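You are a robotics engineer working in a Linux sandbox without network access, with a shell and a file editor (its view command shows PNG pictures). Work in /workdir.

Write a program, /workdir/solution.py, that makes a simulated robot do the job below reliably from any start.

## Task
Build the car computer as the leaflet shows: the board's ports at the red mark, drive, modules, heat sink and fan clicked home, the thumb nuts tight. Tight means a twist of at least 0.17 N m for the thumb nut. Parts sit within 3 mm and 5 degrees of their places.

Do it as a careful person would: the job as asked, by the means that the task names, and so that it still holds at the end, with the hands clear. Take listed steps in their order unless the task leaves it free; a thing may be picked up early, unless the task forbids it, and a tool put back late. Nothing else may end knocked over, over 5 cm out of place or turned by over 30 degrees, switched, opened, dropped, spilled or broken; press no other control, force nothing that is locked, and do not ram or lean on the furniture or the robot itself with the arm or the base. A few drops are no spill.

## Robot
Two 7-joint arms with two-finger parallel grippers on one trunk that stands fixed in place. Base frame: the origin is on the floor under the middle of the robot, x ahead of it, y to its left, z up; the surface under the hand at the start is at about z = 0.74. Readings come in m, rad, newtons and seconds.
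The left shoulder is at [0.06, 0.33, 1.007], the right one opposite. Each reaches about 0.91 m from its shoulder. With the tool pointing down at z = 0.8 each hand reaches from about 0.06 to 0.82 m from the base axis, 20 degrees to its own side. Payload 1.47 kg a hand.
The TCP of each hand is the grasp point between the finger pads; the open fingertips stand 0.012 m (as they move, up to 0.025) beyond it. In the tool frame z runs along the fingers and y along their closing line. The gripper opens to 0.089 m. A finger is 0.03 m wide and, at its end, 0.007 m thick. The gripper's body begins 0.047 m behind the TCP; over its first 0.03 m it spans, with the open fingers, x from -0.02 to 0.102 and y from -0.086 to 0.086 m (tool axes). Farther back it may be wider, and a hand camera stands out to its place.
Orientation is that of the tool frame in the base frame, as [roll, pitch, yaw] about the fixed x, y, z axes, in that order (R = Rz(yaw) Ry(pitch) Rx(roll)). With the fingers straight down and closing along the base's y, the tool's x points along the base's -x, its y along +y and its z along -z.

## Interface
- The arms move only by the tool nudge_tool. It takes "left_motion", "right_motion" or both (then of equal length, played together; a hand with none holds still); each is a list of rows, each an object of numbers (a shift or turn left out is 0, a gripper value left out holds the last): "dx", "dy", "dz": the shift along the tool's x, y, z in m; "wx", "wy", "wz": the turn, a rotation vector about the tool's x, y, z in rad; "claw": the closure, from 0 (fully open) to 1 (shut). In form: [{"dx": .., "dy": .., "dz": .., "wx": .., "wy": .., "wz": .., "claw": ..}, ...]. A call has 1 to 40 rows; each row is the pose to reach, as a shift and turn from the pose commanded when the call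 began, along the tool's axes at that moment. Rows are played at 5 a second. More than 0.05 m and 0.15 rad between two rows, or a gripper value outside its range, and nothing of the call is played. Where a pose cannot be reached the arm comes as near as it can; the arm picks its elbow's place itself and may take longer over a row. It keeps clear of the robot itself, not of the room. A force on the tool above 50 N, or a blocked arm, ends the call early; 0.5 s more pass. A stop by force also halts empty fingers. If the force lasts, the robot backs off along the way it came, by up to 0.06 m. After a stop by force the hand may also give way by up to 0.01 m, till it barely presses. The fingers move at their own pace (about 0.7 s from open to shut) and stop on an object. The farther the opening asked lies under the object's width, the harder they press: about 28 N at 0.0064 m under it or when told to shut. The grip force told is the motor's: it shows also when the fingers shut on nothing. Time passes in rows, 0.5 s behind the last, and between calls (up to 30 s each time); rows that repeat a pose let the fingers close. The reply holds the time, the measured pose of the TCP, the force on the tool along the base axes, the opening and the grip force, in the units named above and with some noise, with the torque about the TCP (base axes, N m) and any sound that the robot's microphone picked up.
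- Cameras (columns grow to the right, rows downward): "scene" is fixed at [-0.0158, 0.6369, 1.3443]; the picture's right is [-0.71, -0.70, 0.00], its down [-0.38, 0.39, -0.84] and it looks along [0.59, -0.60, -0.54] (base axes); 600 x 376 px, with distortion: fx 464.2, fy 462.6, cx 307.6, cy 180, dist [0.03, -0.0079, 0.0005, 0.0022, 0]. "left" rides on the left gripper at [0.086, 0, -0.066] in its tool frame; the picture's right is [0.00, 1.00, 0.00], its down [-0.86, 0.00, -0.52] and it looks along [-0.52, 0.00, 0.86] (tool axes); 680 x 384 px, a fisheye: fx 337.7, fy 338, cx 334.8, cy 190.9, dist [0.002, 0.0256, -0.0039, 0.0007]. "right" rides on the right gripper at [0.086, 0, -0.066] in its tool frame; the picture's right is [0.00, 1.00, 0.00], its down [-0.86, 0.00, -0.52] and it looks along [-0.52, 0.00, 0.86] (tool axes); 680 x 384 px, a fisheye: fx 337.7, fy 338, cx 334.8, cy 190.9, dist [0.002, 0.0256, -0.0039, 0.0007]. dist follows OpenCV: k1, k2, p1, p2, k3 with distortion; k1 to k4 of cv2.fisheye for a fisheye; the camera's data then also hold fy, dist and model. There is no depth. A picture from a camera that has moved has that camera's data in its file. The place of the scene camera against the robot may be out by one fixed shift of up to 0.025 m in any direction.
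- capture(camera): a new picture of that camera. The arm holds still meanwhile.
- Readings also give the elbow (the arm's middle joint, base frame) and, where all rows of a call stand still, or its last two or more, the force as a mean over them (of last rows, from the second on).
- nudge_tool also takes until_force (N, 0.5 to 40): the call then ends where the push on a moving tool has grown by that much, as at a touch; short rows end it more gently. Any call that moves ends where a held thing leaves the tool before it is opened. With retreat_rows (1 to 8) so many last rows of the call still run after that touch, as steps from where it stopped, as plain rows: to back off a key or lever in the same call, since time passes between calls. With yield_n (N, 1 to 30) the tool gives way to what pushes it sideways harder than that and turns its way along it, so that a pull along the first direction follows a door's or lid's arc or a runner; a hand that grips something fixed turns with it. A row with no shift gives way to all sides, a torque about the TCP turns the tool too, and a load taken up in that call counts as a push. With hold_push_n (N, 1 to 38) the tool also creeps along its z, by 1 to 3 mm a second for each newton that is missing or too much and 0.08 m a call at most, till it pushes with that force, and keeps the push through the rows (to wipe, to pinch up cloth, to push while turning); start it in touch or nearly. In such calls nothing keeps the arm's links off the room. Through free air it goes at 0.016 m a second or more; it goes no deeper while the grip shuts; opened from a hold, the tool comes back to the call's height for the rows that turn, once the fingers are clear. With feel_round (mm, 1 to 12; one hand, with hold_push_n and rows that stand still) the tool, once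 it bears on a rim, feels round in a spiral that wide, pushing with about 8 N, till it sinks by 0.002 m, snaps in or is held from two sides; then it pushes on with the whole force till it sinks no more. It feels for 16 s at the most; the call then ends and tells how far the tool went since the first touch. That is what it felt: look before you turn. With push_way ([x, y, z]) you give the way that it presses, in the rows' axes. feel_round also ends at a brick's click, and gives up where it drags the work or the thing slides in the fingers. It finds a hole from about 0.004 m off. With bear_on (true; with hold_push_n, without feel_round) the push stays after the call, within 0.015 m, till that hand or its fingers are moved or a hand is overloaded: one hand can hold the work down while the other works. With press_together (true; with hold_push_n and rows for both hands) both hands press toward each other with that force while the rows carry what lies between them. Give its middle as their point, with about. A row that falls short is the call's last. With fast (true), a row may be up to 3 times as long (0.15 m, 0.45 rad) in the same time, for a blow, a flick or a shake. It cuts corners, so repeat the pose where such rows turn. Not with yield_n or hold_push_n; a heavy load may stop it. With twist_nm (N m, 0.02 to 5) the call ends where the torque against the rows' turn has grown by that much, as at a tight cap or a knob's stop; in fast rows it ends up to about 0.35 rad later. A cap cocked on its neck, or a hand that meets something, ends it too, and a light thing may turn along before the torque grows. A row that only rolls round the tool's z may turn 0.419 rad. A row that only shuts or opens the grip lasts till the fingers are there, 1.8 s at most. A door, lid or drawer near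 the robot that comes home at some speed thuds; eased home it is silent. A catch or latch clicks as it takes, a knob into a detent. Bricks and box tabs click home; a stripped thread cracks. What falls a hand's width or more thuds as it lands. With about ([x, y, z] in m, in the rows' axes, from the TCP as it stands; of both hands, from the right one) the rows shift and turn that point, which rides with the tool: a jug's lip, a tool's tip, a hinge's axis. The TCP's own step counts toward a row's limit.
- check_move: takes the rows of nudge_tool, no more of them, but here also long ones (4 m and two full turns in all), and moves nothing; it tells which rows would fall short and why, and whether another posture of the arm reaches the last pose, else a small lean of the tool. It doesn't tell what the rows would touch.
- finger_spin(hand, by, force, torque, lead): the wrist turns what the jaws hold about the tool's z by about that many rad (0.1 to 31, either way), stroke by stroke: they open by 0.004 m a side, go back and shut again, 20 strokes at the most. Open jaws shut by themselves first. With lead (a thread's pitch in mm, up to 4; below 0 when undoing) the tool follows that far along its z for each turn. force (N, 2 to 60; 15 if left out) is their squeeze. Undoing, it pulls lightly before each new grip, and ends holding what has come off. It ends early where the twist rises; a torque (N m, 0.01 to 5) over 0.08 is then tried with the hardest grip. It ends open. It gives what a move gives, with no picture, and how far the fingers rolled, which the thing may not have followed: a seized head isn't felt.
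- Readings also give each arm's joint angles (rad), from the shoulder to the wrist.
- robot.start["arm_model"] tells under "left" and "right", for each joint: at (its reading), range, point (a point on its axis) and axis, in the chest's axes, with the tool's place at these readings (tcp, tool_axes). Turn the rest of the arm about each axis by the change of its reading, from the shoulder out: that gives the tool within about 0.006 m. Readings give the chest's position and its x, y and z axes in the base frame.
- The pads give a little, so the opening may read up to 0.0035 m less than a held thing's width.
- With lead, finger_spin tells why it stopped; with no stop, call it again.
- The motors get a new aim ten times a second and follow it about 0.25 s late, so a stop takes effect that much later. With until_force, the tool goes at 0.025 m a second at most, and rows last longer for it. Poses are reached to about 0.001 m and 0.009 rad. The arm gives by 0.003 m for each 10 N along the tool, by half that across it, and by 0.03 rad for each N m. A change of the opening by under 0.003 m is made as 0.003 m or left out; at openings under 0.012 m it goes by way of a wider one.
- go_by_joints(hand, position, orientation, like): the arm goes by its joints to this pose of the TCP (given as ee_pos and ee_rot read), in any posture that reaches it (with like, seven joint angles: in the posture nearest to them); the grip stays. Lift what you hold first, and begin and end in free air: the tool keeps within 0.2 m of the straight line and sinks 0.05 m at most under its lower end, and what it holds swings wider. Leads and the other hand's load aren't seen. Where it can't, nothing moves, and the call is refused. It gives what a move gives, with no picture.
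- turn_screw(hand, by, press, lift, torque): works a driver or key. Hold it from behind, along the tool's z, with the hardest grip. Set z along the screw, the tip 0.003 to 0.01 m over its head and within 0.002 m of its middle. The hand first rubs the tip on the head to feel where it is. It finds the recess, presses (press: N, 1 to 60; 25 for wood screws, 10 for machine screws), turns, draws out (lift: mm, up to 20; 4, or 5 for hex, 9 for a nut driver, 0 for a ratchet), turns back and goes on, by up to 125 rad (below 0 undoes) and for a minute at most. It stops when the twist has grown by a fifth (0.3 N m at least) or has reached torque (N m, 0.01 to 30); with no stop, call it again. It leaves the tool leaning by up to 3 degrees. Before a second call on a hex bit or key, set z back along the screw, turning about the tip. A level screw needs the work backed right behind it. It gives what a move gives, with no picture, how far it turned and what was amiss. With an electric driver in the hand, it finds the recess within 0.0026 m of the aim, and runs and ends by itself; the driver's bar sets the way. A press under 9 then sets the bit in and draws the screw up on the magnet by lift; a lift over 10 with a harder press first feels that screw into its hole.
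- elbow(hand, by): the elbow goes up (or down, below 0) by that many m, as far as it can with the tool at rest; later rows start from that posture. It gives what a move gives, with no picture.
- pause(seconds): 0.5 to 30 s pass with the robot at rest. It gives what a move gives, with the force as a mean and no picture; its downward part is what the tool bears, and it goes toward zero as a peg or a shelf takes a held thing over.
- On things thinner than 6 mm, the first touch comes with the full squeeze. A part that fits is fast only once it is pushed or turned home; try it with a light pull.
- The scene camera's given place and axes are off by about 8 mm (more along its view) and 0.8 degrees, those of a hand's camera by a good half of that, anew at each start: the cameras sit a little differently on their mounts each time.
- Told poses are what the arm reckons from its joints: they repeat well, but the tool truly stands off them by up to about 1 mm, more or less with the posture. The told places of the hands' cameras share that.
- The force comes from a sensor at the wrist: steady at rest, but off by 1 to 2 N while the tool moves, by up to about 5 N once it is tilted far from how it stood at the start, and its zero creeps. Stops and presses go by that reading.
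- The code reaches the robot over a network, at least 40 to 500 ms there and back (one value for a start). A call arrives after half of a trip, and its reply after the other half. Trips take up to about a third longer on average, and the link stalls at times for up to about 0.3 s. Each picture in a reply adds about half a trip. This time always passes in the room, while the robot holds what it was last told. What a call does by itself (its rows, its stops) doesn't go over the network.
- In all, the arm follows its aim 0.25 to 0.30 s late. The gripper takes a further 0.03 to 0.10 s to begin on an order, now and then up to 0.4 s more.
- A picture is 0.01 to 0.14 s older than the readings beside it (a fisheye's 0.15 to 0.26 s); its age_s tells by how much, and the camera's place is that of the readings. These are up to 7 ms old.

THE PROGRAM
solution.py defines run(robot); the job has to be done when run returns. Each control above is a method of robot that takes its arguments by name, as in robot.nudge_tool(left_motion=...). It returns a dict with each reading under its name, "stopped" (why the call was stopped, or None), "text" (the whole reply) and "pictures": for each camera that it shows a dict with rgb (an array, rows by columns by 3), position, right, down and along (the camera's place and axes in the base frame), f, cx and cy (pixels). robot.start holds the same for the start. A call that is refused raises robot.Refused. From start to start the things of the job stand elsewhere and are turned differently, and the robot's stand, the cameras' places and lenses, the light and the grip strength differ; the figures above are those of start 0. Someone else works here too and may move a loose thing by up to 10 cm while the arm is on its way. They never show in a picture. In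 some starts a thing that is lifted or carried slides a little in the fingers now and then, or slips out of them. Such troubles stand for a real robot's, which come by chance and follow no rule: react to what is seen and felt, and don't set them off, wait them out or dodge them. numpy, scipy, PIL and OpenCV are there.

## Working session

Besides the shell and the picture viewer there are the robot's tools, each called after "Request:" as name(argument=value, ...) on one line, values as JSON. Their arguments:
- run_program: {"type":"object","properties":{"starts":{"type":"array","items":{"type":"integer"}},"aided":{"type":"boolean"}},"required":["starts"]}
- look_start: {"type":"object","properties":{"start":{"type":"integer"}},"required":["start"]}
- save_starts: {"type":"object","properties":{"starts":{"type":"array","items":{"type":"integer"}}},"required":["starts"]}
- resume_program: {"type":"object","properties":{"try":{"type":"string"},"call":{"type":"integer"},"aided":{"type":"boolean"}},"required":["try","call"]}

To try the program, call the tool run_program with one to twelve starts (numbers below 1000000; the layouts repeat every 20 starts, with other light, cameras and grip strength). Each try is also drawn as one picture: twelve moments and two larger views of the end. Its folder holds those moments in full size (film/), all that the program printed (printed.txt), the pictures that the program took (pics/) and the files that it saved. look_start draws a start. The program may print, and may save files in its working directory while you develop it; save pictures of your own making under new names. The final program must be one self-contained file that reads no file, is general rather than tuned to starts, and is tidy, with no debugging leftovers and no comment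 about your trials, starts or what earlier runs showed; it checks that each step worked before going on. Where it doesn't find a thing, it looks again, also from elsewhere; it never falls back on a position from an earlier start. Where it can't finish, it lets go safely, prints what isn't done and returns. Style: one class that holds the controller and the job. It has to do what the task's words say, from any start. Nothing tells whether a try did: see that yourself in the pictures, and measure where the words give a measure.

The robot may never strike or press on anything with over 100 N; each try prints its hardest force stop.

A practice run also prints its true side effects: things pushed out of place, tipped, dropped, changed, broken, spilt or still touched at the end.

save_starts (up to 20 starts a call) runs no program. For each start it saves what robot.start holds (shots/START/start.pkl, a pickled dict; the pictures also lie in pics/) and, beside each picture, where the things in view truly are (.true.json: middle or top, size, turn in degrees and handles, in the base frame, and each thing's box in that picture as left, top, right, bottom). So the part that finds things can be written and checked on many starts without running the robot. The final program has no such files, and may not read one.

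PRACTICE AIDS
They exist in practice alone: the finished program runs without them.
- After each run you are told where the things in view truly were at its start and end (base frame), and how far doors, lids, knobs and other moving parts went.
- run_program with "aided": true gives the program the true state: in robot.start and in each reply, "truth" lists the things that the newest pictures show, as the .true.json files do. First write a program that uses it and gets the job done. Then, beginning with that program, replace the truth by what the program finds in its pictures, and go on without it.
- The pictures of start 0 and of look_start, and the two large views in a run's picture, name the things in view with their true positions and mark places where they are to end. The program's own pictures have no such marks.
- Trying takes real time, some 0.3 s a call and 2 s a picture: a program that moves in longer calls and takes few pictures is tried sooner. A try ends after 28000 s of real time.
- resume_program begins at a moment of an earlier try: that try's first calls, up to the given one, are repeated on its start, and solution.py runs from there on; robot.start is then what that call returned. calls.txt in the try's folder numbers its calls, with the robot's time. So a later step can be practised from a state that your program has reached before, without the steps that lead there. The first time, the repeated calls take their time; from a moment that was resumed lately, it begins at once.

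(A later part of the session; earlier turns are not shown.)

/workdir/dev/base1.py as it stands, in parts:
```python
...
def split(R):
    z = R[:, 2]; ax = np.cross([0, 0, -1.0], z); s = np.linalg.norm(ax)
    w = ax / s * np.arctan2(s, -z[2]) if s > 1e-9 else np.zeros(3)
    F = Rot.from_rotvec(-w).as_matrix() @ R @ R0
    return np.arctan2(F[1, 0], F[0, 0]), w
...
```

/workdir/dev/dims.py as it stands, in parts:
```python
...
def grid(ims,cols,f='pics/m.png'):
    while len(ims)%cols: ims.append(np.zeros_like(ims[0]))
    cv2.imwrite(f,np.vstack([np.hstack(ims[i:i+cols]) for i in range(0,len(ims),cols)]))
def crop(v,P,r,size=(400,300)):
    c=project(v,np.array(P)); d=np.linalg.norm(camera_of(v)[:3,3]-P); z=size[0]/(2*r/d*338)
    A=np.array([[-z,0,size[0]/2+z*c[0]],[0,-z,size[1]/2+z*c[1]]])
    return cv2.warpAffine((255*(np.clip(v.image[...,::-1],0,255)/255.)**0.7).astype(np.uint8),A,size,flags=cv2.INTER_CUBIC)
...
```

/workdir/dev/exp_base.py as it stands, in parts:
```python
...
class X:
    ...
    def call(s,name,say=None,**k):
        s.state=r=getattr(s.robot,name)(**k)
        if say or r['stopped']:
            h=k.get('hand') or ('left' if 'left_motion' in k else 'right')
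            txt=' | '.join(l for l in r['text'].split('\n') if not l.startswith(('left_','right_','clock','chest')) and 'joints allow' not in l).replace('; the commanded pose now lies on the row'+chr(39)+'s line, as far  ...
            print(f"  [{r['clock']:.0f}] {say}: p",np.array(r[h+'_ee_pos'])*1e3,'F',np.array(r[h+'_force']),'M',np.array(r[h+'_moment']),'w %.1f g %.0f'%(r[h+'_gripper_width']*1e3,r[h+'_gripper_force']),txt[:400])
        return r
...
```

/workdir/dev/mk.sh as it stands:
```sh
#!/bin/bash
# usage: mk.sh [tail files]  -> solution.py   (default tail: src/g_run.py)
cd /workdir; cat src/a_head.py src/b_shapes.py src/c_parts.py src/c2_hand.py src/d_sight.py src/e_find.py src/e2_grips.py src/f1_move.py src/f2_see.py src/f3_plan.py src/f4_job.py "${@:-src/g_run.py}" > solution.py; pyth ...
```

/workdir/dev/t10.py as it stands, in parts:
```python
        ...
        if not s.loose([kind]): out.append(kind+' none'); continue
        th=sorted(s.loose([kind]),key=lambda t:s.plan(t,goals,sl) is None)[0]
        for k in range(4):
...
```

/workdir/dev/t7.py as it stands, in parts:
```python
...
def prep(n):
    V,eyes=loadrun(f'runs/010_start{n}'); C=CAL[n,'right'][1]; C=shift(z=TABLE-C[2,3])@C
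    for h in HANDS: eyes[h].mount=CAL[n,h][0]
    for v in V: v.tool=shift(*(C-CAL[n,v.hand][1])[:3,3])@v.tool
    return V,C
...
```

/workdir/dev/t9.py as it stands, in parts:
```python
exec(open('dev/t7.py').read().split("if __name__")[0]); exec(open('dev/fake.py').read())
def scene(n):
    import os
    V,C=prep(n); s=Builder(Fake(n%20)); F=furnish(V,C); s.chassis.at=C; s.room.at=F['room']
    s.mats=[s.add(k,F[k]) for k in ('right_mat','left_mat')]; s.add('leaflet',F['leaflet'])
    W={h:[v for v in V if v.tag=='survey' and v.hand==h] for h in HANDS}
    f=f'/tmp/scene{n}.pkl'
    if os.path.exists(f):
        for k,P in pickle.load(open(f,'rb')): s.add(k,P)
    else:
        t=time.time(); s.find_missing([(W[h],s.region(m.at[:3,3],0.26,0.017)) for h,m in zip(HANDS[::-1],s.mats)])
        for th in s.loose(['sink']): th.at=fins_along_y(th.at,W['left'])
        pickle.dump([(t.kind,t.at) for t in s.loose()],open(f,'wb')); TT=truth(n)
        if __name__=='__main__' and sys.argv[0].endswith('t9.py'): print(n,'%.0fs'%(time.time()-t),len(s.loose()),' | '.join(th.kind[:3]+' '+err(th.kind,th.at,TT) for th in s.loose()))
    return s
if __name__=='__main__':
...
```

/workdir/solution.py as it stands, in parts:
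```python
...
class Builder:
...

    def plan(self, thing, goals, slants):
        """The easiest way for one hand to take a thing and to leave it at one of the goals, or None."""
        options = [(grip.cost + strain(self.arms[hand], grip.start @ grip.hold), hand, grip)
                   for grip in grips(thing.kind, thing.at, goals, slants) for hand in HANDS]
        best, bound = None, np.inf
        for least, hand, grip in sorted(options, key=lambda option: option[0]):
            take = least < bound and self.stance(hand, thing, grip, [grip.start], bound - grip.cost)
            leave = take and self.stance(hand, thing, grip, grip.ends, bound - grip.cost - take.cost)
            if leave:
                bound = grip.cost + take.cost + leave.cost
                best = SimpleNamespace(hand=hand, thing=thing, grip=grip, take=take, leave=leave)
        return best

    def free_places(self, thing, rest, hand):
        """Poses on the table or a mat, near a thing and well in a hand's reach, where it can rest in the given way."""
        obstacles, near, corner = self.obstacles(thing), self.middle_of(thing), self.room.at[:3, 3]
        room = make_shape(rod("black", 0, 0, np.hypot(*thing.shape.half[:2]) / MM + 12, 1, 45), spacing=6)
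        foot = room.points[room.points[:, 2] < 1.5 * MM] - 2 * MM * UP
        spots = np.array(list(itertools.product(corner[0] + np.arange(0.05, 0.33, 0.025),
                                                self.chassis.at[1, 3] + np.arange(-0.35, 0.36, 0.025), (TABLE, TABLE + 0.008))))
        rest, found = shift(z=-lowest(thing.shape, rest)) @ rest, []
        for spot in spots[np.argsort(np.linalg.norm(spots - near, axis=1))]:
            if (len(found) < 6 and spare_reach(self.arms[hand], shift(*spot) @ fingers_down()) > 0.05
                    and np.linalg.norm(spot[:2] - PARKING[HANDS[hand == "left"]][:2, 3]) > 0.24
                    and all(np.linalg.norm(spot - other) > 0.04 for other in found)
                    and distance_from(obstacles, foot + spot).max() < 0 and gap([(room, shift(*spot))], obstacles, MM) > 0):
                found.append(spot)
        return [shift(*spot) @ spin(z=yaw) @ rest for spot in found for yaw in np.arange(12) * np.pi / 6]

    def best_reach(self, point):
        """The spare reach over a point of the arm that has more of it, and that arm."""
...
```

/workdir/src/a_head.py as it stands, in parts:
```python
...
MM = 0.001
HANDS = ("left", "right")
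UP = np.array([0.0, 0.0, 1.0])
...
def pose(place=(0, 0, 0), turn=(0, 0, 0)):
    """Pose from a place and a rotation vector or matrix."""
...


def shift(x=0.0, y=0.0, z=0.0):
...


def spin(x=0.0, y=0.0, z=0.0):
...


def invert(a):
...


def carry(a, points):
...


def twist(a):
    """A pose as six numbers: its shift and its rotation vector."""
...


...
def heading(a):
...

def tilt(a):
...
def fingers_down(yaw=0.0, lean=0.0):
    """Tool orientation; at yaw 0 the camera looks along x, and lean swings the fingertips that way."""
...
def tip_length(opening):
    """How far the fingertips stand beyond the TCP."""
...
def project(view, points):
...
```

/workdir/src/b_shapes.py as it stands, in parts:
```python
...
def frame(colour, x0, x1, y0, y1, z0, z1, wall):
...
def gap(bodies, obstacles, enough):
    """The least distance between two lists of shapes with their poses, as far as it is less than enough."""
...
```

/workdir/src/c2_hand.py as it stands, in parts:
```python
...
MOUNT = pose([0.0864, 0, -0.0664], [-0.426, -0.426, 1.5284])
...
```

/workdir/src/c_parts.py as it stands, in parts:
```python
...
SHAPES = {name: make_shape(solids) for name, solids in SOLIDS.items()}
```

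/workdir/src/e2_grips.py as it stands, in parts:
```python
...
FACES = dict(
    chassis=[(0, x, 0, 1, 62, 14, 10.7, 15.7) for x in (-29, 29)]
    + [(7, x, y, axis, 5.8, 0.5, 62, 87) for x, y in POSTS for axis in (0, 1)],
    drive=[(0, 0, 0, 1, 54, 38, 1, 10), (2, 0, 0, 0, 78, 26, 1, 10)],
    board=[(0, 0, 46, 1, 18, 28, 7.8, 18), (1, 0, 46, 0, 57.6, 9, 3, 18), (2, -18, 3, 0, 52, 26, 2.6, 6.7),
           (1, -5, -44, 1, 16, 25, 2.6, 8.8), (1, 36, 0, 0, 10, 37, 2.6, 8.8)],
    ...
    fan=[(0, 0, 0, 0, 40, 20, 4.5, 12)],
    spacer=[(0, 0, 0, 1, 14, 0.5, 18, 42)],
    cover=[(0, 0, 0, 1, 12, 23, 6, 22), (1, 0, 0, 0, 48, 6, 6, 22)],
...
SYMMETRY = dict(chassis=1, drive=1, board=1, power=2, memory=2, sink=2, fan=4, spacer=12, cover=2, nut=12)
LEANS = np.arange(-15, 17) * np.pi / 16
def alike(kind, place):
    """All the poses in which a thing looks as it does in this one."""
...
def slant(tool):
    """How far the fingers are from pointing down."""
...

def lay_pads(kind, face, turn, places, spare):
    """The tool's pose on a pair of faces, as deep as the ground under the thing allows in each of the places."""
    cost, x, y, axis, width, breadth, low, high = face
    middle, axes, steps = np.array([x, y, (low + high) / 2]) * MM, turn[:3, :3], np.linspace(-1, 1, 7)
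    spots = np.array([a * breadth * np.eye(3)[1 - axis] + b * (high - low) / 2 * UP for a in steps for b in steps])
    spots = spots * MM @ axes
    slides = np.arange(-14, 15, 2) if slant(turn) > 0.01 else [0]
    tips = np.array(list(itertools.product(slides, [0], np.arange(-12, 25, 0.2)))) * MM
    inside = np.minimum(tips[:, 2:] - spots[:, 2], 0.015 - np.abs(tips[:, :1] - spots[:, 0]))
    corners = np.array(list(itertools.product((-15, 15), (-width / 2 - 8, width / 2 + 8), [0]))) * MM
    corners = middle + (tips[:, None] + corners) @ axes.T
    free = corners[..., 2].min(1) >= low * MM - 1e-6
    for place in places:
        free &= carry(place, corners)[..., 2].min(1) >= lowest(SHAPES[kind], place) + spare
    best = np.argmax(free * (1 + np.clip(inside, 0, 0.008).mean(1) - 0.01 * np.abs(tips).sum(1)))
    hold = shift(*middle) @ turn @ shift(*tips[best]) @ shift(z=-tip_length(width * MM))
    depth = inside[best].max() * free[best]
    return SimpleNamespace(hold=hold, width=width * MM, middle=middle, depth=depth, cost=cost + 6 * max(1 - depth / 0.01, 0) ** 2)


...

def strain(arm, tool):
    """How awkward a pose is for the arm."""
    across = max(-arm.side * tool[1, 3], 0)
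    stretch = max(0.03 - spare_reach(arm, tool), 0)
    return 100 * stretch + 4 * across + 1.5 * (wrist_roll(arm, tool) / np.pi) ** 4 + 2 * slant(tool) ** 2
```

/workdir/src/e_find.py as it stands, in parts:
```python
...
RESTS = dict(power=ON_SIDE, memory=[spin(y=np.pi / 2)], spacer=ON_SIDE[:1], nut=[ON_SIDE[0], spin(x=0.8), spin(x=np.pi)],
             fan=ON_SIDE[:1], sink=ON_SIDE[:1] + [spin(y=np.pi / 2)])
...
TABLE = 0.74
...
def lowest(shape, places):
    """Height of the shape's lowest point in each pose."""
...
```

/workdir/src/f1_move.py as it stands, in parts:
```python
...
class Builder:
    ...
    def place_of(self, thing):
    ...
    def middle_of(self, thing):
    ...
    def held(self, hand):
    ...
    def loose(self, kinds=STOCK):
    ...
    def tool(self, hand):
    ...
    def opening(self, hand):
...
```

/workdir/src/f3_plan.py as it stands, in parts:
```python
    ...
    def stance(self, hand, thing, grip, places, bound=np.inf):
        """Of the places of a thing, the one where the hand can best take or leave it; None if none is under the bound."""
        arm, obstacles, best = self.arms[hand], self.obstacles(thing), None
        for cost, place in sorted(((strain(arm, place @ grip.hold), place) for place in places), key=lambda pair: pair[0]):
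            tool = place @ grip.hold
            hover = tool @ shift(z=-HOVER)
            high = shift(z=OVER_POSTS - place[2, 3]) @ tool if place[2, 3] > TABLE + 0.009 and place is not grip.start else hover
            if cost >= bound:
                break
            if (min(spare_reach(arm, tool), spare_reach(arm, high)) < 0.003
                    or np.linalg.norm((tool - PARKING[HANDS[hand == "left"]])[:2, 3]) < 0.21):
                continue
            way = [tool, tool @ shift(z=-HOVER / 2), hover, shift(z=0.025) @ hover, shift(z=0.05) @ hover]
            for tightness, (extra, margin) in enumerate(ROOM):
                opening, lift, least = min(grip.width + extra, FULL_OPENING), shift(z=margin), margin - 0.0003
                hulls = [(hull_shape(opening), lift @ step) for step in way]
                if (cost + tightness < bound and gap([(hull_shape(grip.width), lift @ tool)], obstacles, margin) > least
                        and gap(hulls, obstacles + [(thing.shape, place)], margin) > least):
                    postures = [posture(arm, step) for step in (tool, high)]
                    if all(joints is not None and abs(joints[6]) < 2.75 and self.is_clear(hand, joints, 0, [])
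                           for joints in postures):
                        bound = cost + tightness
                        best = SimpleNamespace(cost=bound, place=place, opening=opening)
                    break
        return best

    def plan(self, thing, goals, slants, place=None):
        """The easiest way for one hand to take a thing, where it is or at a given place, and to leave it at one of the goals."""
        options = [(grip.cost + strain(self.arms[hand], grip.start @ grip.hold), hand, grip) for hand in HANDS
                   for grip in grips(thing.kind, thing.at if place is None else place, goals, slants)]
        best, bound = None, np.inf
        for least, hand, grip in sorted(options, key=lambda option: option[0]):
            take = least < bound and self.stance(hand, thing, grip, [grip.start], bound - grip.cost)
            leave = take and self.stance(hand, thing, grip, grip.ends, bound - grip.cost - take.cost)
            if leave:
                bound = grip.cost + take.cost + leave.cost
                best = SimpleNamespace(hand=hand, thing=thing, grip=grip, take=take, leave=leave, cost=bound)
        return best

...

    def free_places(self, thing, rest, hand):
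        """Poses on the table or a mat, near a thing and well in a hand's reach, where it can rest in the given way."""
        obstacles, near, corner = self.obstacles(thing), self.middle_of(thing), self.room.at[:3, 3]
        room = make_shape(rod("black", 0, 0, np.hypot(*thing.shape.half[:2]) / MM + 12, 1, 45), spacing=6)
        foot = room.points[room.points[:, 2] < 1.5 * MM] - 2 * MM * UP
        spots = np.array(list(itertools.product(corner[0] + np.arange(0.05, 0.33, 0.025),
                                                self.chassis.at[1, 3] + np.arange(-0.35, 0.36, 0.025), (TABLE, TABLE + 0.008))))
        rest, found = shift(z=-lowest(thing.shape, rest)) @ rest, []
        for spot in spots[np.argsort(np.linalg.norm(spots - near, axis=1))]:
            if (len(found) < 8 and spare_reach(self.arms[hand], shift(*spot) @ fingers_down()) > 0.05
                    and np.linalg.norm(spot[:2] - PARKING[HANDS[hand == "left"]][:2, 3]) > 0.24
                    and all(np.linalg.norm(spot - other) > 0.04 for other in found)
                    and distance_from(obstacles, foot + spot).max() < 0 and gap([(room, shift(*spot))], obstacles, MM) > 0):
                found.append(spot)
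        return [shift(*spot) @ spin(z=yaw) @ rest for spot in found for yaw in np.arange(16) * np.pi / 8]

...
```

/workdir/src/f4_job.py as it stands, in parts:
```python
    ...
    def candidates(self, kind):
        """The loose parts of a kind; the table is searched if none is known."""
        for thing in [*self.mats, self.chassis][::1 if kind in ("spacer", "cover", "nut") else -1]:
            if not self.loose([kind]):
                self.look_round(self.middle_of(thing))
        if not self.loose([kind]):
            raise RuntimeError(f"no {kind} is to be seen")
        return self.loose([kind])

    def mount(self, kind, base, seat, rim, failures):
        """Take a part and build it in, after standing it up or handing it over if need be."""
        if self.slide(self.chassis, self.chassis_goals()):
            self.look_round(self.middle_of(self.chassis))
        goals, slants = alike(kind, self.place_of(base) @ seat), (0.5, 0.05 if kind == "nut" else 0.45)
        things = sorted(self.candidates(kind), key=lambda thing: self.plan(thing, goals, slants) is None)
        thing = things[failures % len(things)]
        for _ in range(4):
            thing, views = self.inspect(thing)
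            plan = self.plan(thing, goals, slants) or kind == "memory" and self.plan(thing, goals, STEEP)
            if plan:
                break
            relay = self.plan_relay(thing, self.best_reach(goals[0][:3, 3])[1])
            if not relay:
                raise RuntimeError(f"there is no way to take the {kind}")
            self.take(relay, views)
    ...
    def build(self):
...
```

```bash
cd /workdir; export OMP_NUM_THREADS=1; ls /tmp/scene*; timeout 200 python3 -u -m cProfile -s cumtime dev/t10.py 21 2>&1 | head -40 | cut -c1-400
```

```text
/tmp/scene20.pkl
/tmp/scene21.pkl
/tmp/scene23.pkl
/tmp/scene24.pkl
/tmp/scene26.pkl
/tmp/scene27.pkl
/tmp/scene28.pkl
/tmp/scene30.pkl
/tmp/scene32.pkl
/tmp/scene34.pkl
21 43s dri l0.1(w54 d9) boa l0.1(w18 d10) pow l0.1(w10 d15 l5/0) mem l0.0(w4 d15 l3/0) sin l1.0(w46 d12 l5/0 o8/14) fan l0.4(w40 d7) spa r1.3(w14 d15 o14/8) spa r1.0(w14 d15 o14/8) spa r1.3(w14 d15 l1/0 o14/8) RELAY r5.5(w14 d3 l34/56)120mm spa r1.0(w14 d15 o14/8) cov r0.2(w12 d15) nut r0.3(w25 d11) nut r0.0(w25 d11) nut r0.4(w25 d11) RELAY r1.0(w25 d7 l23/22)102mm nut r0.0(w25 d11)
         13419184 function calls (13350391 primitive calls) in 45.218 seconds

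   Ordered by: cumulative time

   ncalls  tottime  percall  cumtime  percall filename:lineno(function)
    382/1    0.038    0.000   45.221   45.221 {built-in method builtins.exec}
        1    0.004    0.004   45.221   45.221 t10.py:1(<module>)
       46    0.026    0.001   43.267    0.941 <string>:1209(plan)
       92    0.397    0.004   25.810    0.281 <string>:830(grips)
     7272    8.976    0.001   23.299    0.003 <string>:810(lay_pads)
44433/12960    0.028    0.000   22.918    0.002 {built-in method builtins.sorted}
       27    0.003    0.000   22.334    0.827 t10.py:13(<lambda>)
      708    0.170    0.000   16.987    0.024 <string>:1183(stance)
     3874    2.310    0.001   13.541    0.003 <string>:283(gap)
   557282    7.861    0.000    7.861    0.000 {method 'reduce' of 'numpy.ufunc' objects}
    87702    2.854    0.000    6.681    0.000 <string>:267(clearance)
   240386    5.429    0.000    5.457    0.000 <string>:44(carry)
    73336    5.047    0.000    5.047    0.000 {built-in method numpy.array}
        2    0.000    0.000    4.323    2.162 <string>:1222(plan_relay)
   211350    0.097    0.000    2.789    0.000 {method 'min' of 'numpy.ndarray' objects}
   211350    0.053    0.000    2.692    0.000 _methods.py:45(_amin)
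   324271    0.712    0.000    2.540    0.000 <string>:24(pose)
   103499    0.050    0.000    2.039    0.000 {method 'max' of 'numpy.ndarray' objects}
   103499    0.027    0.000    1.989    0.000 _methods.py:41(_amax)
   235888    0.697    0.000    1.855    0.000 _linalg.py:2623(norm)
    94929    0.067    0.000    1.697    0.000 fromnumeric.py:2589(all)
    98048    0.112    0.000    1.642    0.000 fromnumeric.py:89(_wrapreduction_any_all)
      722    0.141    0.000    1.609    0.002 <string>:120(posture)
   701984    0.967    0.000    1.329    0.000 _twodim_base_impl.py:176(eye)
       56    0.003    0.000    1.313    0.023 __init__.py:1(<module>)
    10353    0.035    0.000    1.272    0.000 <string>:847(strain)
   204519    0.085    0.000    1.270    0.000 <string>:805(slant)
   215341    0.182    0.000    1.251    0.000 fromnumeric.py:2241(clip)
        1    0.000    0.000    1.217    1.217 <string>:2(scene)
   204591    0.345    0.000    1.186    0.000 <string>:68(tilt)
    11075    0.076    0.000    1.170    0.000 <string>:114(wrist_roll)
   226070    0.114    0.000    1.111    0.000 fromnumeric.py:51(_wrapfunc)
   142879    0.499    0.000    1.058    0.000 <string>:40(invert)
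    96302    0.034    0.000    1.053    0.000 <string>:36(spin)
```

```bash
cd /workdir; python3 - <<'E'
p='/workdir/src/e2_grips.py'; s=open(p).read()
a=s.index('def lay_pads'); b=s.index('def strain')
s=s[:a]+'''@functools.lru_cache(maxsize=2048)
def lay_pads(face, yaw, lean, floors):
    """The tool's pose on a pair of faces, as deep as the floors allow; these are planes in the thing's frame."""
    cost, x, y, axis, width, breadth, low, high = face
    middle, turn, steps = np.array([x, y, (low + high) / 2]) * MM, fingers_down(yaw, lean), np.linspace(-1, 1, 7)
    spots = np.array([a * breadth * np.eye(3)[1 - axis] + b * (high - low) / 2 * UP for a in steps for b in steps])
    spots = spots * MM @ turn[:3, :3]
    tips = np.stack(np.meshgrid(np.arange(-14, 15, 2) if lean else 0, 0, np.arange(-12, 25, 0.2)), -1).reshape(-1, 3) * MM
    inside = np.minimum(tips[:, 2:] - spots[:, 2], 0.015 - np.abs(tips[:, :1] - spots[:, 0]))
    corners = np.array(list(itertools.product((-15, 15), (-width / 2 - 8, width / 2 + 8), [0]))) * MM
    corners, floors = middle + carry(turn, tips[:, None] + corners), np.array([(0, 0, 1, low * MM - 1e-6), *floors])
    free = np.all(corners @ floors[:, :3].T >= floors[:, 3], axis=(1, 2))
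    best = np.argmax(free * (1 + np.clip(inside, 0, 0.008).mean(1) - 0.01 * np.abs(tips).sum(1)))
    hold, depth = shift(*middle) @ turn @ shift(*tips[best] - tip_length(width * MM) * UP), inside[best].max() * free[best]
    return dict(hold=hold, width=width * MM, middle=middle, depth=depth, cost=cost + 6 * max(1 - depth / 0.01, 0) ** 2)


def grips(kind, place, goals, slants):
    """The ways to take a thing so that it can be held at some of the goals, with the fingers slanting no more than given."""
    def floor(at, spare):
        return (*at[2, :3].round(3), round(lowest(SHAPES[kind], at) - at[2, 3] + spare, 4))

    found, starts = [], alike(kind, place)
    for face, lean, half_turns in itertools.product(FACES[kind], LEANS, range(1 + (SYMMETRY[kind] == 1))):
        yaw = (half_turns + (1 - face[3]) / 2) * np.pi
        turn = fingers_down(yaw, lean)
        ends = [goal for goal in goals if slant(goal @ turn) < slants[1]]
        for start in starts if ends else ():
            depth = np.inf
            for spare in (0.8 * MM, 2.6 * MM) if slant(start @ turn) < slants[0] else ():
                grip = SimpleNamespace(**lay_pads(face, yaw, lean, (floor(start, spare), floor(ends[0], spare))), start=start, ends=ends)
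                if 2.4 * MM < grip.depth < depth:
                    grip.cost += 8 * slant(ends[0] @ turn) * (slants[1] < 1)
                    found.append(grip)
                    depth = grip.depth
    return found


'''+s[b:]
open(p,'w').write(s)

p='/workdir/src/f3_plan.py'; s=open(p).read()
a=s.index('    def plan(self'); b=s.index('    def free_places')
s=s[:a]+'''    def plan(self, thing, goals, slants):
        """The easiest way for one hand to take a thing and to leave it at one of the goals, or None."""
        options = [(grip.cost + strain(self.arms[hand], grip.start @ grip.hold), hand, grip)
                   for grip in grips(thing.kind, thing.at, goals, slants) for hand in HANDS]
        best, bound = None, np.inf
        for least, hand, grip in sorted(options, key=lambda option: option[0]):
            take = least < bound and self.stance(hand, thing, grip, [grip.start], bound - grip.cost)
            leave = take and self.stance(hand, thing, grip, grip.ends, bound - grip.cost - take.cost)
            if leave:
                bound = grip.cost + take.cost + leave.cost
                best = SimpleNamespace(hand=hand, thing=thing, grip=grip, take=take, leave=leave, cost=bound)
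        return best

    def plan_relay(self, thing, hand):
        """A way to stand a thing up where that hand can take it, or else to lay it down where it can be stood up."""
        upright = self.free_places(thing, np.eye(4), hand)
        plan = self.plan(thing, upright, STEEP)
        if plan or tilt(thing.at) < 1 or not upright:
            return plan
        for rest in RESTS.get(thing.kind, [spin(y=np.pi / 2)]):
            lying = self.free_places(thing, rest, hand)
            for grip in sorted(grips(thing.kind, lying[0], upright, (0.8, 1.05)), key=lambda grip: grip.cost)[:8]:
                second = self.stance(hand, thing, grip, [place @ invert(lying[0]) @ grip.start for place in lying])
                if second and self.stance(hand, thing, grip, grip.ends):
                    plan = self.plan(thing, alike(thing.kind, second.place), STEEP)
                if plan:
                    return plan
        return None

'''+s[b:]
s=s.replace("if place[2, 3] > TABLE + 0.009 and place is not grip.start else hover","if place[2, 3] > TABLE + 0.009 and tilt(place) < 0.1 and place is not grip.start else hover")
open(p,'w').write(s)
p='/workdir/src/f4_job.py'; s=open(p).read()
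s=s.replace('''        things = sorted(self.candidates(kind), key=lambda thing: self.plan(thing, goals, slants) is None)
        thing = things[failures % len(things)]
''','''        things = self.candidates(kind)
        things = things[failures % len(things):] + things[:failures % len(things)]
        thing = next((thing for thing in things if len(things) == 1 or self.plan(thing, goals, slants)), things[0])
''')
open(p,'w').write(s)
p='/workdir/dev/t10.py'; s=open(p).read()
s=s.replace("th=sorted(s.loose([kind]),key=lambda t:s.plan(t,goals,sl) is None)[0]","th=next((t for t in s.loose([kind]) if s.plan(t,goals,sl)),s.loose([kind])[0])")
open(p,'w').write(s)
E
cat > dev/p10.sh <<'E'
export OMP_NUM_THREADS=1; (timeout 500 python3 -u dev/t10.py $1 > /tmp/a.txt 2>&1 & timeout 500 python3 -u dev/t10.py $2 > /tmp/b.txt 2>&1; wait); cat /tmp/a.txt /tmp/b.txt | tr -s ' ' | sed -E 's/(dri|pow|mem|sin|fan|cov|nut|boa) [lr]0\.[0-9]\([^)]*\) ?//g; s/spa [lr]1\.[0-9]\([^)]*\) ?//g'
E
bash dev/p10.sh 20,21,23,24,27 26,28,30,32,34
```

```text
20 19s spa l3.5(w14 d15 l1/0 o14/8) spa l2.2(w14 d15 o14/8) nut r3.0(w25 d11 o8/14) 
21 14s sin l1.0(w46 d12 l5/0 o8/14) RELAY r5.5(w14 d3 l34/56)120mm RELAY r1.0(w25 d7 l23/22)102mm 
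23 16s CHASSIS l5.6(w62 d5 o5/5)[-40. 10.]-0 boa l6.8(w10 d4 l7/11) RELAY l6.6(w44 d6 l45/45)161mm spa r2.0(w14 d14 l1/0 o14/8) 
24 15s boa l1.4(w18 d10 l10/0 o8/14) pow l2.1(w10 d15 o5/14) spa r2.4(w14 d15 o14/8) spacer STUCK nut l1.5(w25 d11) RELAY r1.0(w25 d8 l22/22)50mm 
27 16s spacer STUCK RELAY r4.8(w14 d5 l23/67)217mm RELAY r6.7(w14 d3 l56/34 o8/14)159mm 
26 19s CHASSIS l5.6(w62 d5 o5/5)[-70. 20.]0 boa l2.4(w10 d6) spa r3.0(w14 d12 l11/11 o14/8) cov r1.8(w12 d15) RELAY r1.1(w25 d7 l24/22)146mm RELAY l2.0(w25 d7 l1/45)226mm 
28 14s spa r3.3(w14 d12 l11/11 o14/8) spacer none cov r2.1(w12 d13 l11/11) nut r2.3(w25 d11)
30 18s mem l1.0(w4 d15 l3/0 o8/14) spacer STUCK RELAY r1.0(w25 d7 l23/22)137mm RELAY r1.0(w25 d8 l10/34)162mm 
32 14s 
34 16s boa l2.0(w18 d10) RELAY l7.2(w44 d5 l34/56)58mm spa l3.5(w14 d12 l12/11 o14/8) RELAY r7.6(w14 d3 l56/34 o5/14)51mm RELAY r5.8(w14 d5 l30/56 o5/14)139mm nut l1.9(w25 d11) RELAY r1.0(w25 d8 l34/11)67mm 
```

```bash
cd /workdir; cat > dev/t11.py <<'E'
exec(open("dev/t9.py").read().rsplit("if __name__",1)[0])
ims=[]
for n in (24,27,30,34):
  s=scene(n); V,C=prep(n)
  for t in [t for t in s.loose(['spacer']) if tilt(t.at)>1]:
    print(n,s.middle_of(t)*1e3,t.at[:3,2],[(o.kind,round(1e3*gap([(t.shape,shift(z=0.0)@t.at)],[(o.shape,o.at)],0.04))) for o in s.things if o is not t and gap([(t.shape,t.at)],[(o.shape,o.at)],0.04)<0.04])
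    v=max([v for v in V if v.tag=='survey' and v.hand=='right'],key=lambda v:-np.linalg.norm(project(v,s.middle_of(t))-v.centre)); ims.append(crop(v,s.middle_of(t),0.07,(300,220)))
grid(ims,4)
E
python3 dev/t11.py
```

```text
24 [575.6  -92.84 746.53] [-0.12  0.99 -0.02] [('room', -1), ('chassis', 7), ('right_mat', 1), ('nut', 36)]
27 [517.56 -40.04 747.33] [-0.17  0.99  0.  ] [('room', 0), ('chassis', 12), ('right_mat', -1)]
27 [ 600.77 -293.26  747.23] [-0.12  0.99  0.  ] [('room', 0), ('right_mat', -1)]
27 [462.23 -42.36 747.25] [ 0.13 -0.99  0.  ] [('room', 0), ('chassis', 22), ('right_mat', 4)]
30 [464.73 -42.51 747.48] [ 0.06 -1.   -0.  ] [('room', 0), ('chassis', 32), ('right_mat', -1)]
34 [568.17 -87.64 746.91] [0.27 0.96 0.  ] [('room', 0), ('chassis', 2), ('right_mat', 5)]
34 [ 459.7  -314.85  746.88] [0.97 0.23 0.06] [('room', -1), ('right_mat', 9), ('nut', 22)]
```

View /workdir/pics/m.png

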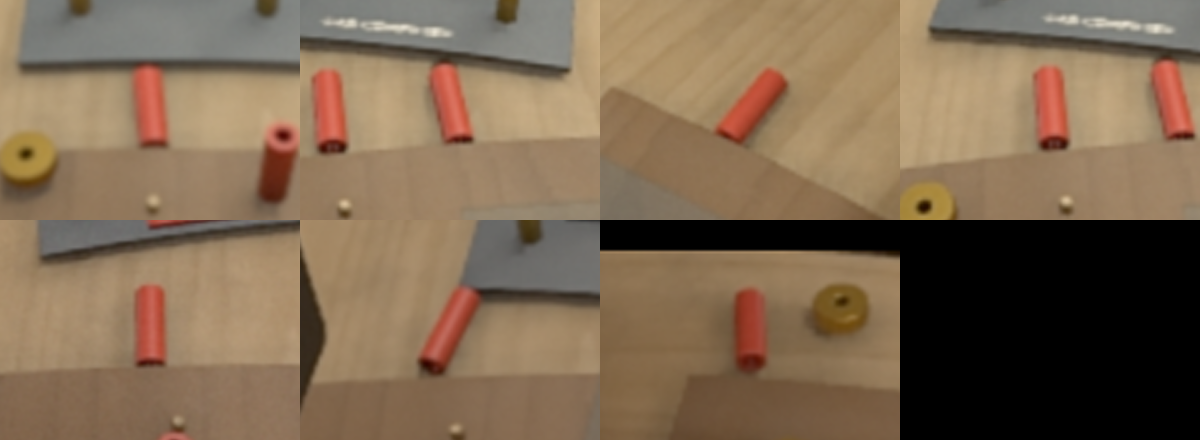

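```bash
cd /workdir; sed -i 's/    spacer=\[(0, 0, 0, 1, 14, 0.5, 18, 42)\],/    spacer=[(0, 0, 0, 1, 14, 0.5, 18, 42), (1.5, 0, 0, 1, 14, 0.5, 1, 41)],/' src/e2_grips.py; bash dev/p10.sh 24,27 30,34
cat > dev/log.py <<'E'

import pickle,traceback,time,copy
np.set_printoptions(precision=1,suppress=True,linewidth=200)
def tw(a): t=twist(a); return np.r_[t[:3]*1e3,np.degrees(t[3:])]
LOG=open('dev.txt','w'); FITS=[]
_fit,_detect=fit,detect
def fit(*a,**k):
    r=_fit(*a,**k); FITS.append(r); return r
class Dev(Builder):
    views=[]; tag='survey'; ncall=0; marks=[]
    def say(s,*a): print('[%4.0f]'%s.state['clock'],*a,file=LOG,flush=True)
    def call(s,control,**k):
        s.ncall+=1; r=super().call(control,**k); t=s.state['text']
        extra=' | '.join(l for l in t.split('\n') if not l.startswith(('left_','right_','clock','chest')) and 'joints allow' not in l and 'as much as was asked' not in l)
        if extra: s.say('    !',s.ncall,control,extra[:300])
        return r
    def shoot(s,h):
        v=super().shoot(h); s.ncall+=1; v.index=len(s.views)
        s.views.append(dict(hand=h,tool=v.tool,opening=v.opening,tag=s.tag,mount=v.eye.mount,wood=list(v.eye.wood),call=s.ncall,things=[(t.kind,s.place_of(t),t.holder if t.holder in HANDS else t.holder and t.holder.kind) for t in s.things])); return v
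    def save(s): pickle.dump(dict(views=s.views,marks=s.marks,eyes=s.eyes,offsets=s.offsets),open('log.pkl','wb'))
    def calibrate(s,h,v):
        r=super().calibrate(h,v); s.say('calib',h,'%.2f'%FITS[-1].match,r[0][:3,3]*1e3,tw(invert(MOUNT)@s.eyes[h].mount)); return r
    def find_missing(s,areas,hints=()):
        global detect
        seen={}
        def detect(kind,*a):
            R=_detect(kind,*a); seen.setdefault(kind,[]).extend(R); return R
        old=list(s.things); super().find_missing(areas,hints); detect=_detect
        for k,R in seen.items():
            new=[t for t in s.things if t.kind==k and t not in old]
            s.say('  find',k,' '.join('%.2f(%.2f)%s t%.0f'%(r.score,r.match,(carry(r.pose,SHAPES[k].middle)*1e3).round().astype(int),np.degrees(tilt(r.pose))) for r in R if any(r.pose is t.at for t in new)),'| rest',[round(float(r.score),2) for r in sorted(R,key=lambda r:-r.score) if not any(r.pose is t.at for t in new)][:3])
    def take_stock(s,views,middle,reach,hints=()):
        old=list(s.things); super().take_stock(views,middle,reach,hints)
        gone=[t.kind for t in old if t not in s.things]
        if gone: s.say('  GONE',gone)
    def inspect(s,t): s.tag='inspect '+t.kind; s.say('inspect',t.kind,'v',len(s.views)); return super().inspect(t)
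    def look_round(s,p): s.tag='survey'; s.say('look_round',p*1e3,'v',len(s.views)); super().look_round(p); s.say('  chassis',s.chassis.at[:3,3]*1e3,np.degrees(heading(s.chassis.at)).round(1))
    def take(s,p,views):
        s.tag='take '+p.thing.kind; n=len(FITS)
        s.say('take',p.thing.kind,p.hand,'c%.1f w%.0f d%.0f slant %.0f/%.0f open %.0f/%.0f v%d'%(p.cost,p.grip.width*1e3,p.grip.depth*1e3,np.degrees(slant(p.grip.start@p.grip.hold)),np.degrees(slant(p.leave.place@p.grip.hold)),p.take.opening*1e3,p.leave.opening*1e3,len(s.views)))
        try: super().take(p,views)
        finally:
            if len(FITS)>n: s.say('  last %.2f/%d'%(FITS[n].match,FITS[n].count),tw(invert(p.grip.start)@FITS[n].pose),'w %.1f'%(s.opening(p.hand)*1e3),'held',tw(p.thing.at@p.grip.hold) if p.thing.holder in HANDS else '')
    def measure_load(s,v,load):
        n=len(FITS); a=load.at; super().measure_load(v,load)
        s.say('  load',' '.join('%.2f/%d %s'%(r.match,r.count,tw(invert(v.tool)@r.pose@invert(a)@pose(a[:3,3]))-np.r_[a[:3,3]*1e3,0,0,0]) for r in FITS[n:]))
    def aim(s,h,base):
        s.tag='aim '+s.held(h).kind; b=s.place_of(base)
        try: super().aim(h,base)
        finally: s.say('  base v%d %.2f/%d'%(len(s.views)-1,FITS[-1].match,FITS[-1].count),tw(invert(b)@FITS[-1].pose))
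    def set_in(s,plan,base,seat,rim):
        s.cur=(plan.thing,base,seat); super().set_in(plan,base,seat,rim); s.where('in',plan.hand)
    def where(s,tag,h):
        t,b,seat=s.cur; e=tw(invert(s.place_of(b)@seat)@s.place_of(t)); s.marks.append((tag,t.kind,len(s.views)-1,s.tool(h),e))
        s.say('   ',tag,e,'F',np.array(s.state[h+'_force']),'M',np.array(s.state[h+'_moment'])*100)
    def feed(s,h,*a):
        s.where('start',h); s.feeding=True
        try: return super().feed(h,*a)
        finally: s.feeding=False
    feeding=False
    def move(s,h,goal,step=0.03,**k):
        r=super().move(h,goal,step,**k)
        if s.feeding: s.where('down',h)
        return r
    def push(s,h,f,r=0.0): super().push(h,f,r); s.where('push %.1f r%.1f'%(f,r*1e3),h)
    def confirm(s,h,t):
        s.tag='confirm '+t.kind; p=s.place_of(t); n=len(FITS)
        try: return super().confirm(h,t)
        finally: s.say('  confirm v%d %.2f/%d'%(len(s.views)-1,FITS[n].match,FITS[n].count),tw(invert(p)@FITS[n].pose)); s.save()
    def put_down(s,h,leave): s.tag='put'; s.say('put',leave.place[:3,3]*1e3); super().put_down(h,leave)
    def mount(s,kind,base,seat,rim,f):
        s.say('=====',kind,'try',f,'call',s.ncall)
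        try: super().mount(kind,base,seat,rim,f)
        except RuntimeError as e: s.say('TROUBLE',e); raise
        except Exception as e: s.say('CRASH',traceback.format_exc()); raise RuntimeError('crash')
    def recover(s):
        try: super().recover()
        except RuntimeError as e: s.say('TROUBLE in recover',e); raise
        except Exception as e: s.say('CRASH',traceback.format_exc()); raise RuntimeError('crash')
def run(robot):
    s=Dev(robot)
    try: s.build()
    finally: s.say('END'); s.save()
E
dev/mk.sh dev/log.py
```

```text
24 18s boa l1.4(w18 d10 l10/0 o8/14) pow l2.1(w10 d15 o5/14) spa r2.4(w14 d15 o14/8) RELAY r6.5(w14 d4 l33/56)139mm nut l1.5(w25 d11) RELAY r1.0(w25 d8 l22/22)50mm 
27 18s RELAY r5.8(w14 d5 l45/45)102mm RELAY r4.8(w14 d5 l23/67)217mm RELAY r5.8(w14 d5 l45/45)106mm 
30 21s mem l1.0(w4 d15 l3/0 o8/14) RELAY r5.8(w14 d5 l45/45)88mm RELAY r1.0(w25 d7 l23/22)137mm RELAY r1.0(w25 d8 l10/34)162mm 
34 20s boa l2.0(w18 d10) RELAY l7.2(w44 d5 l34/56)58mm spa l3.5(w14 d12 l12/11 o14/8) RELAY r5.8(w14 d5 l45/45)51mm RELAY r5.8(w14 d5 l30/56 o5/14)139mm nut l1.9(w25 d11) RELAY r1.0(w25 d8 l34/11)67mm 
```

Request:
run_program(starts=[25,29,27])

```text
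start 25: the program ran to its end; ended at 575 s after 359 calls; force stops 0; side effects: cc supply is still touched; picture: runs/011_start25/film.png
truly, at the start (base frame, m): computer chassis middle [0.532, 0.073, 0.784], turned 78.0 degrees; main board middle [0.633, 0.391, 0.766], turned -94.0 degrees; clear cover middle [0.662, -0.154, 0.768], turned 85.0 degrees; red spacer middle [0.516, -0.076, 0.769], turned 127.0 degrees; red spacer middle [0.568, -0.155, 0.769], turned 28.0 degrees; red spacer middle [0.53, -0.201, 0.769], turned -90.0 degrees; red spacer middle [0.554, -0.238, 0.769], turned -165.0 degrees; disk drive middle [0.501, 0.437, 0.753], turned -94.0 degrees; heat sink middle [0.494, 0.34, 0.757], turned -94.0 degrees; cooling fan middle [0.489, 0.26, 0.754], turned -94.0 degrees; memory module middle [0.64, 0.265, 0.763], turned -94.0 degrees; power module middle [0.563, 0.265, 0.764], turned -94.0 degrees; thumb nut middle [0.445, -0.068, 0.755], turned 118.0 degrees; thumb nut middle [0.472, -0.149, 0.755], turned -90.0 degrees; thumb nut middle [0.386, -0.225, 0.747], turned 64.0 degrees; thumb nut middle [0.408, -0.307, 0.747], turned -62.0 degrees
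truly, at the end (base frame, m): computer chassis middle [0.551, 0.064, 0.784], turned 77.0 degrees; main board middle [0.55, 0.065, 0.821], turned 77.0 degrees; clear cover middle [0.662, -0.154, 0.768], turned 85.0 degrees; red spacer middle [0.516, -0.076, 0.769], turned 127.0 degrees; red spacer middle [0.568, -0.155, 0.769], turned 28.0 degrees; red spacer middle [0.53, -0.201, 0.769], turned -90.0 degrees; red spacer middle [0.554, -0.238, 0.769], turned -165.0 degrees; disk drive middle [0.551, 0.064, 0.754], turned 77.0 degrees; heat sink middle [0.494, 0.34, 0.757], turned -94.0 degrees; cooling fan middle [0.488, 0.26, 0.754], turned -94.0 degrees; memory module middle [0.639, 0.265, 0.763], turned -94.0 degrees; power module middle [0.3, 0.469, 1.013], turned -88.0 degrees; thumb nut middle [0.445, -0.068, 0.755], turned 118.0 degrees; thumb nut middle [0.472, -0.149, 0.755], turned -90.0 degrees; thumb nut middle [0.386, -0.225, 0.747], turned 64.0 degrees; thumb nut middle [0.408, -0.307, 0.747], turned -62.0 degrees
Trouble: the power has been moved
Trouble: the power does not go in
Trouble: the hand has met something on its way
Trouble: the hand has met something on its way
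Trouble: the hand has met something on its way
Trouble: the hand has met something on its way
Trouble: the board is not where it was
Giving up, as a step keeps failing. Not done: power, memory, sink, fan, spacer, spacer, spacer, spacer, cover, nut, nut, nut, nut

start 29: the program crashed; ended at 3 s after 1 calls; force stops 0; side effects: none; picture: runs/011_start29/film.png
truly, at the start (base frame, m): computer chassis middle [0.634, -0.033, 0.784], turned -84.0 degrees; main board middle [0.74, 0.276, 0.766], turned -76.0 degrees; clear cover middle [0.697, -0.243, 0.768], turned -121.0 degrees; red spacer middle [0.586, -0.176, 0.769], turned -126.0 degrees; red spacer middle [0.577, -0.229, 0.769], turned 132.0 degrees; red spacer middle [0.584, -0.3, 0.769], turned -92.0 degrees; red spacer middle [0.579, -0.413, 0.746], turned 178.0 degrees; disk drive middle [0.561, 0.332, 0.753], turned -93.0 degrees; heat sink middle [0.556, 0.234, 0.757], turned -93.0 degrees; cooling fan middle [0.552, 0.154, 0.754], turned -93.0 degrees; memory module middle [0.702, 0.161, 0.763], turned -93.0 degrees; power module middle [0.625, 0.16, 0.764], turned -93.0 degrees; thumb nut middle [0.51, -0.175, 0.755], turned -173.0 degrees; thumb nut middle [0.505, -0.278, 0.755], turned -2.0 degrees; thumb nut middle [0.437, -0.289, 0.747], turned -49.0 degrees; thumb nut middle [0.457, -0.359, 0.747], turned -149.0 degrees
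truly, at the end (base frame, m): computer chassis middle [0.634, -0.033, 0.784], turned -84.0 degrees; main board middle [0.74, 0.276, 0.766], turned -76.0 degrees; clear cover middle [0.697, -0.243, 0.768], turned -121.0 degrees; red spacer middle [0.586, -0.176, 0.769], turned -126.0 degrees; red spacer middle [0.577, -0.229, 0.769], turned 132.0 degrees; red spacer middle [0.584, -0.3, 0.769], turned -92.0 degrees; red spacer middle [0.579, -0.413, 0.746], turned 178.0 degrees; disk drive middle [0.561, 0.332, 0.753], turned -93.0 degrees; heat sink middle [0.556, 0.234, 0.757], turned -93.0 degrees; cooling fan middle [0.552, 0.154, 0.754], turned -93.0 degrees; memory module middle [0.702, 0.161, 0.763], turned -93.0 degrees; power module middle [0.625, 0.16, 0.764], turned -93.0 degrees; thumb nut middle [0.51, -0.175, 0.755], turned -173.0 degrees; thumb nut middle [0.505, -0.278, 0.755], turned -2.0 degrees; thumb nut middle [0.437, -0.289, 0.747], turned -49.0 degrees; thumb nut middle [0.457, -0.359, 0.747], turned -149.0 degrees
Giving up, as there is no free way for the arm. Not done: drive, board, power, memory, sink, fan, spacer, spacer, spacer, spacer, cover, nut, nut, nut, nut
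Traceback (most recent call last):
  File "solution.py", line 1575, in run
    try: s.build()
         ~~~~~~~^^
  File "solution.py", line 1493, in build
    self.park(hand)
    ~~~~~~~~~^^^^^^
  File "solution.py", line 1018, in park
    self.travel(hand, PARKING[hand])
    ~~~~~~~~~~~^^^^^^^^^^^^^^^^^^^^^
  File "solution.py", line 1006, in travel
    raise RuntimeError("there is no free way for the arm")
RuntimeError: there is no free way for the arm

start 27: the program ran to its end; ended at 781 s after 439 calls; force stops 0; side effects: none; picture: runs/011_start27/film.png
truly, at the start (base frame, m): computer chassis middle [0.498, 0.073, 0.784], turned -8.0 degrees; main board middle [0.657, 0.419, 0.763], turned 130.0 degrees; clear cover middle [0.586, -0.164, 0.768], turned -84.0 degrees; red spacer middle [0.518, -0.039, 0.746], turned -171.0 degrees; red spacer middle [0.501, -0.178, 0.769], turned 89.0 degrees; red spacer middle [0.463, -0.042, 0.746], turned -173.0 degrees; red spacer middle [0.601, -0.295, 0.746], turned -173.0 degrees; disk drive middle [0.458, 0.421, 0.753], turned -90.0 degrees; heat sink middle [0.459, 0.323, 0.757], turned -90.0 degrees; cooling fan middle [0.459, 0.243, 0.754], turned -90.0 degrees; memory module middle [0.609, 0.259, 0.763], turned -90.0 degrees; power module middle [0.532, 0.254, 0.764], turned -90.0 degrees; thumb nut middle [0.415, -0.105, 0.755], turned -84.0 degrees; thumb nut middle [0.421, -0.157, 0.755], turned -84.0 degrees; thumb nut middle [0.427, -0.208, 0.755], turned -84.0 degrees; thumb nut middle [0.352, -0.235, 0.747], turned 93.0 degrees
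truly, at the end (base frame, m): computer chassis middle [0.495, 0.075, 0.784], turned -8.0 degrees; main board middle [0.496, 0.075, 0.778], turned -8.0 degrees; clear cover middle [0.586, -0.164, 0.768], turned -84.0 degrees; red spacer middle [0.518, -0.039, 0.746], turned -171.0 degrees; red spacer middle [0.501, -0.178, 0.769], turned 89.0 degrees; red spacer middle [0.463, -0.042, 0.746], turned -173.0 degrees; red spacer middle [0.601, -0.295, 0.746], turned -173.0 degrees; disk drive middle [0.495, 0.075, 0.754], turned -8.0 degrees; heat sink middle [0.458, 0.323, 0.757], turned -90.0 degrees; cooling fan middle [0.458, 0.243, 0.754], turned -90.0 degrees; memory module middle [0.347, 0.34, 0.742], turned -90.0 degrees; power module middle [0.484, 0.032, 0.788], turned -9.0 degrees; thumb nut middle [0.415, -0.105, 0.755], turned -84.0 degrees; thumb nut middle [0.421, -0.157, 0.755], turned -84.0 degrees; thumb nut middle [0.427, -0.208, 0.755], turned -84.0 degrees; thumb nut middle [0.352, -0.235, 0.747], turned 93.0 degrees
Trouble: the memory does not go in
Trouble: there is no way to take the memory
Trouble: there is no way to take the memory
Trouble: there is no way to take the memory
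Trouble: there is no way to take the memory
Trouble: there is no way to take the memory
Trouble: there is no way to take the memory
Giving up, as a step keeps failing. Not done: memory, sink, fan, spacer, spacer, spacer, spacer, cover, nut, nut, nut, nut
```

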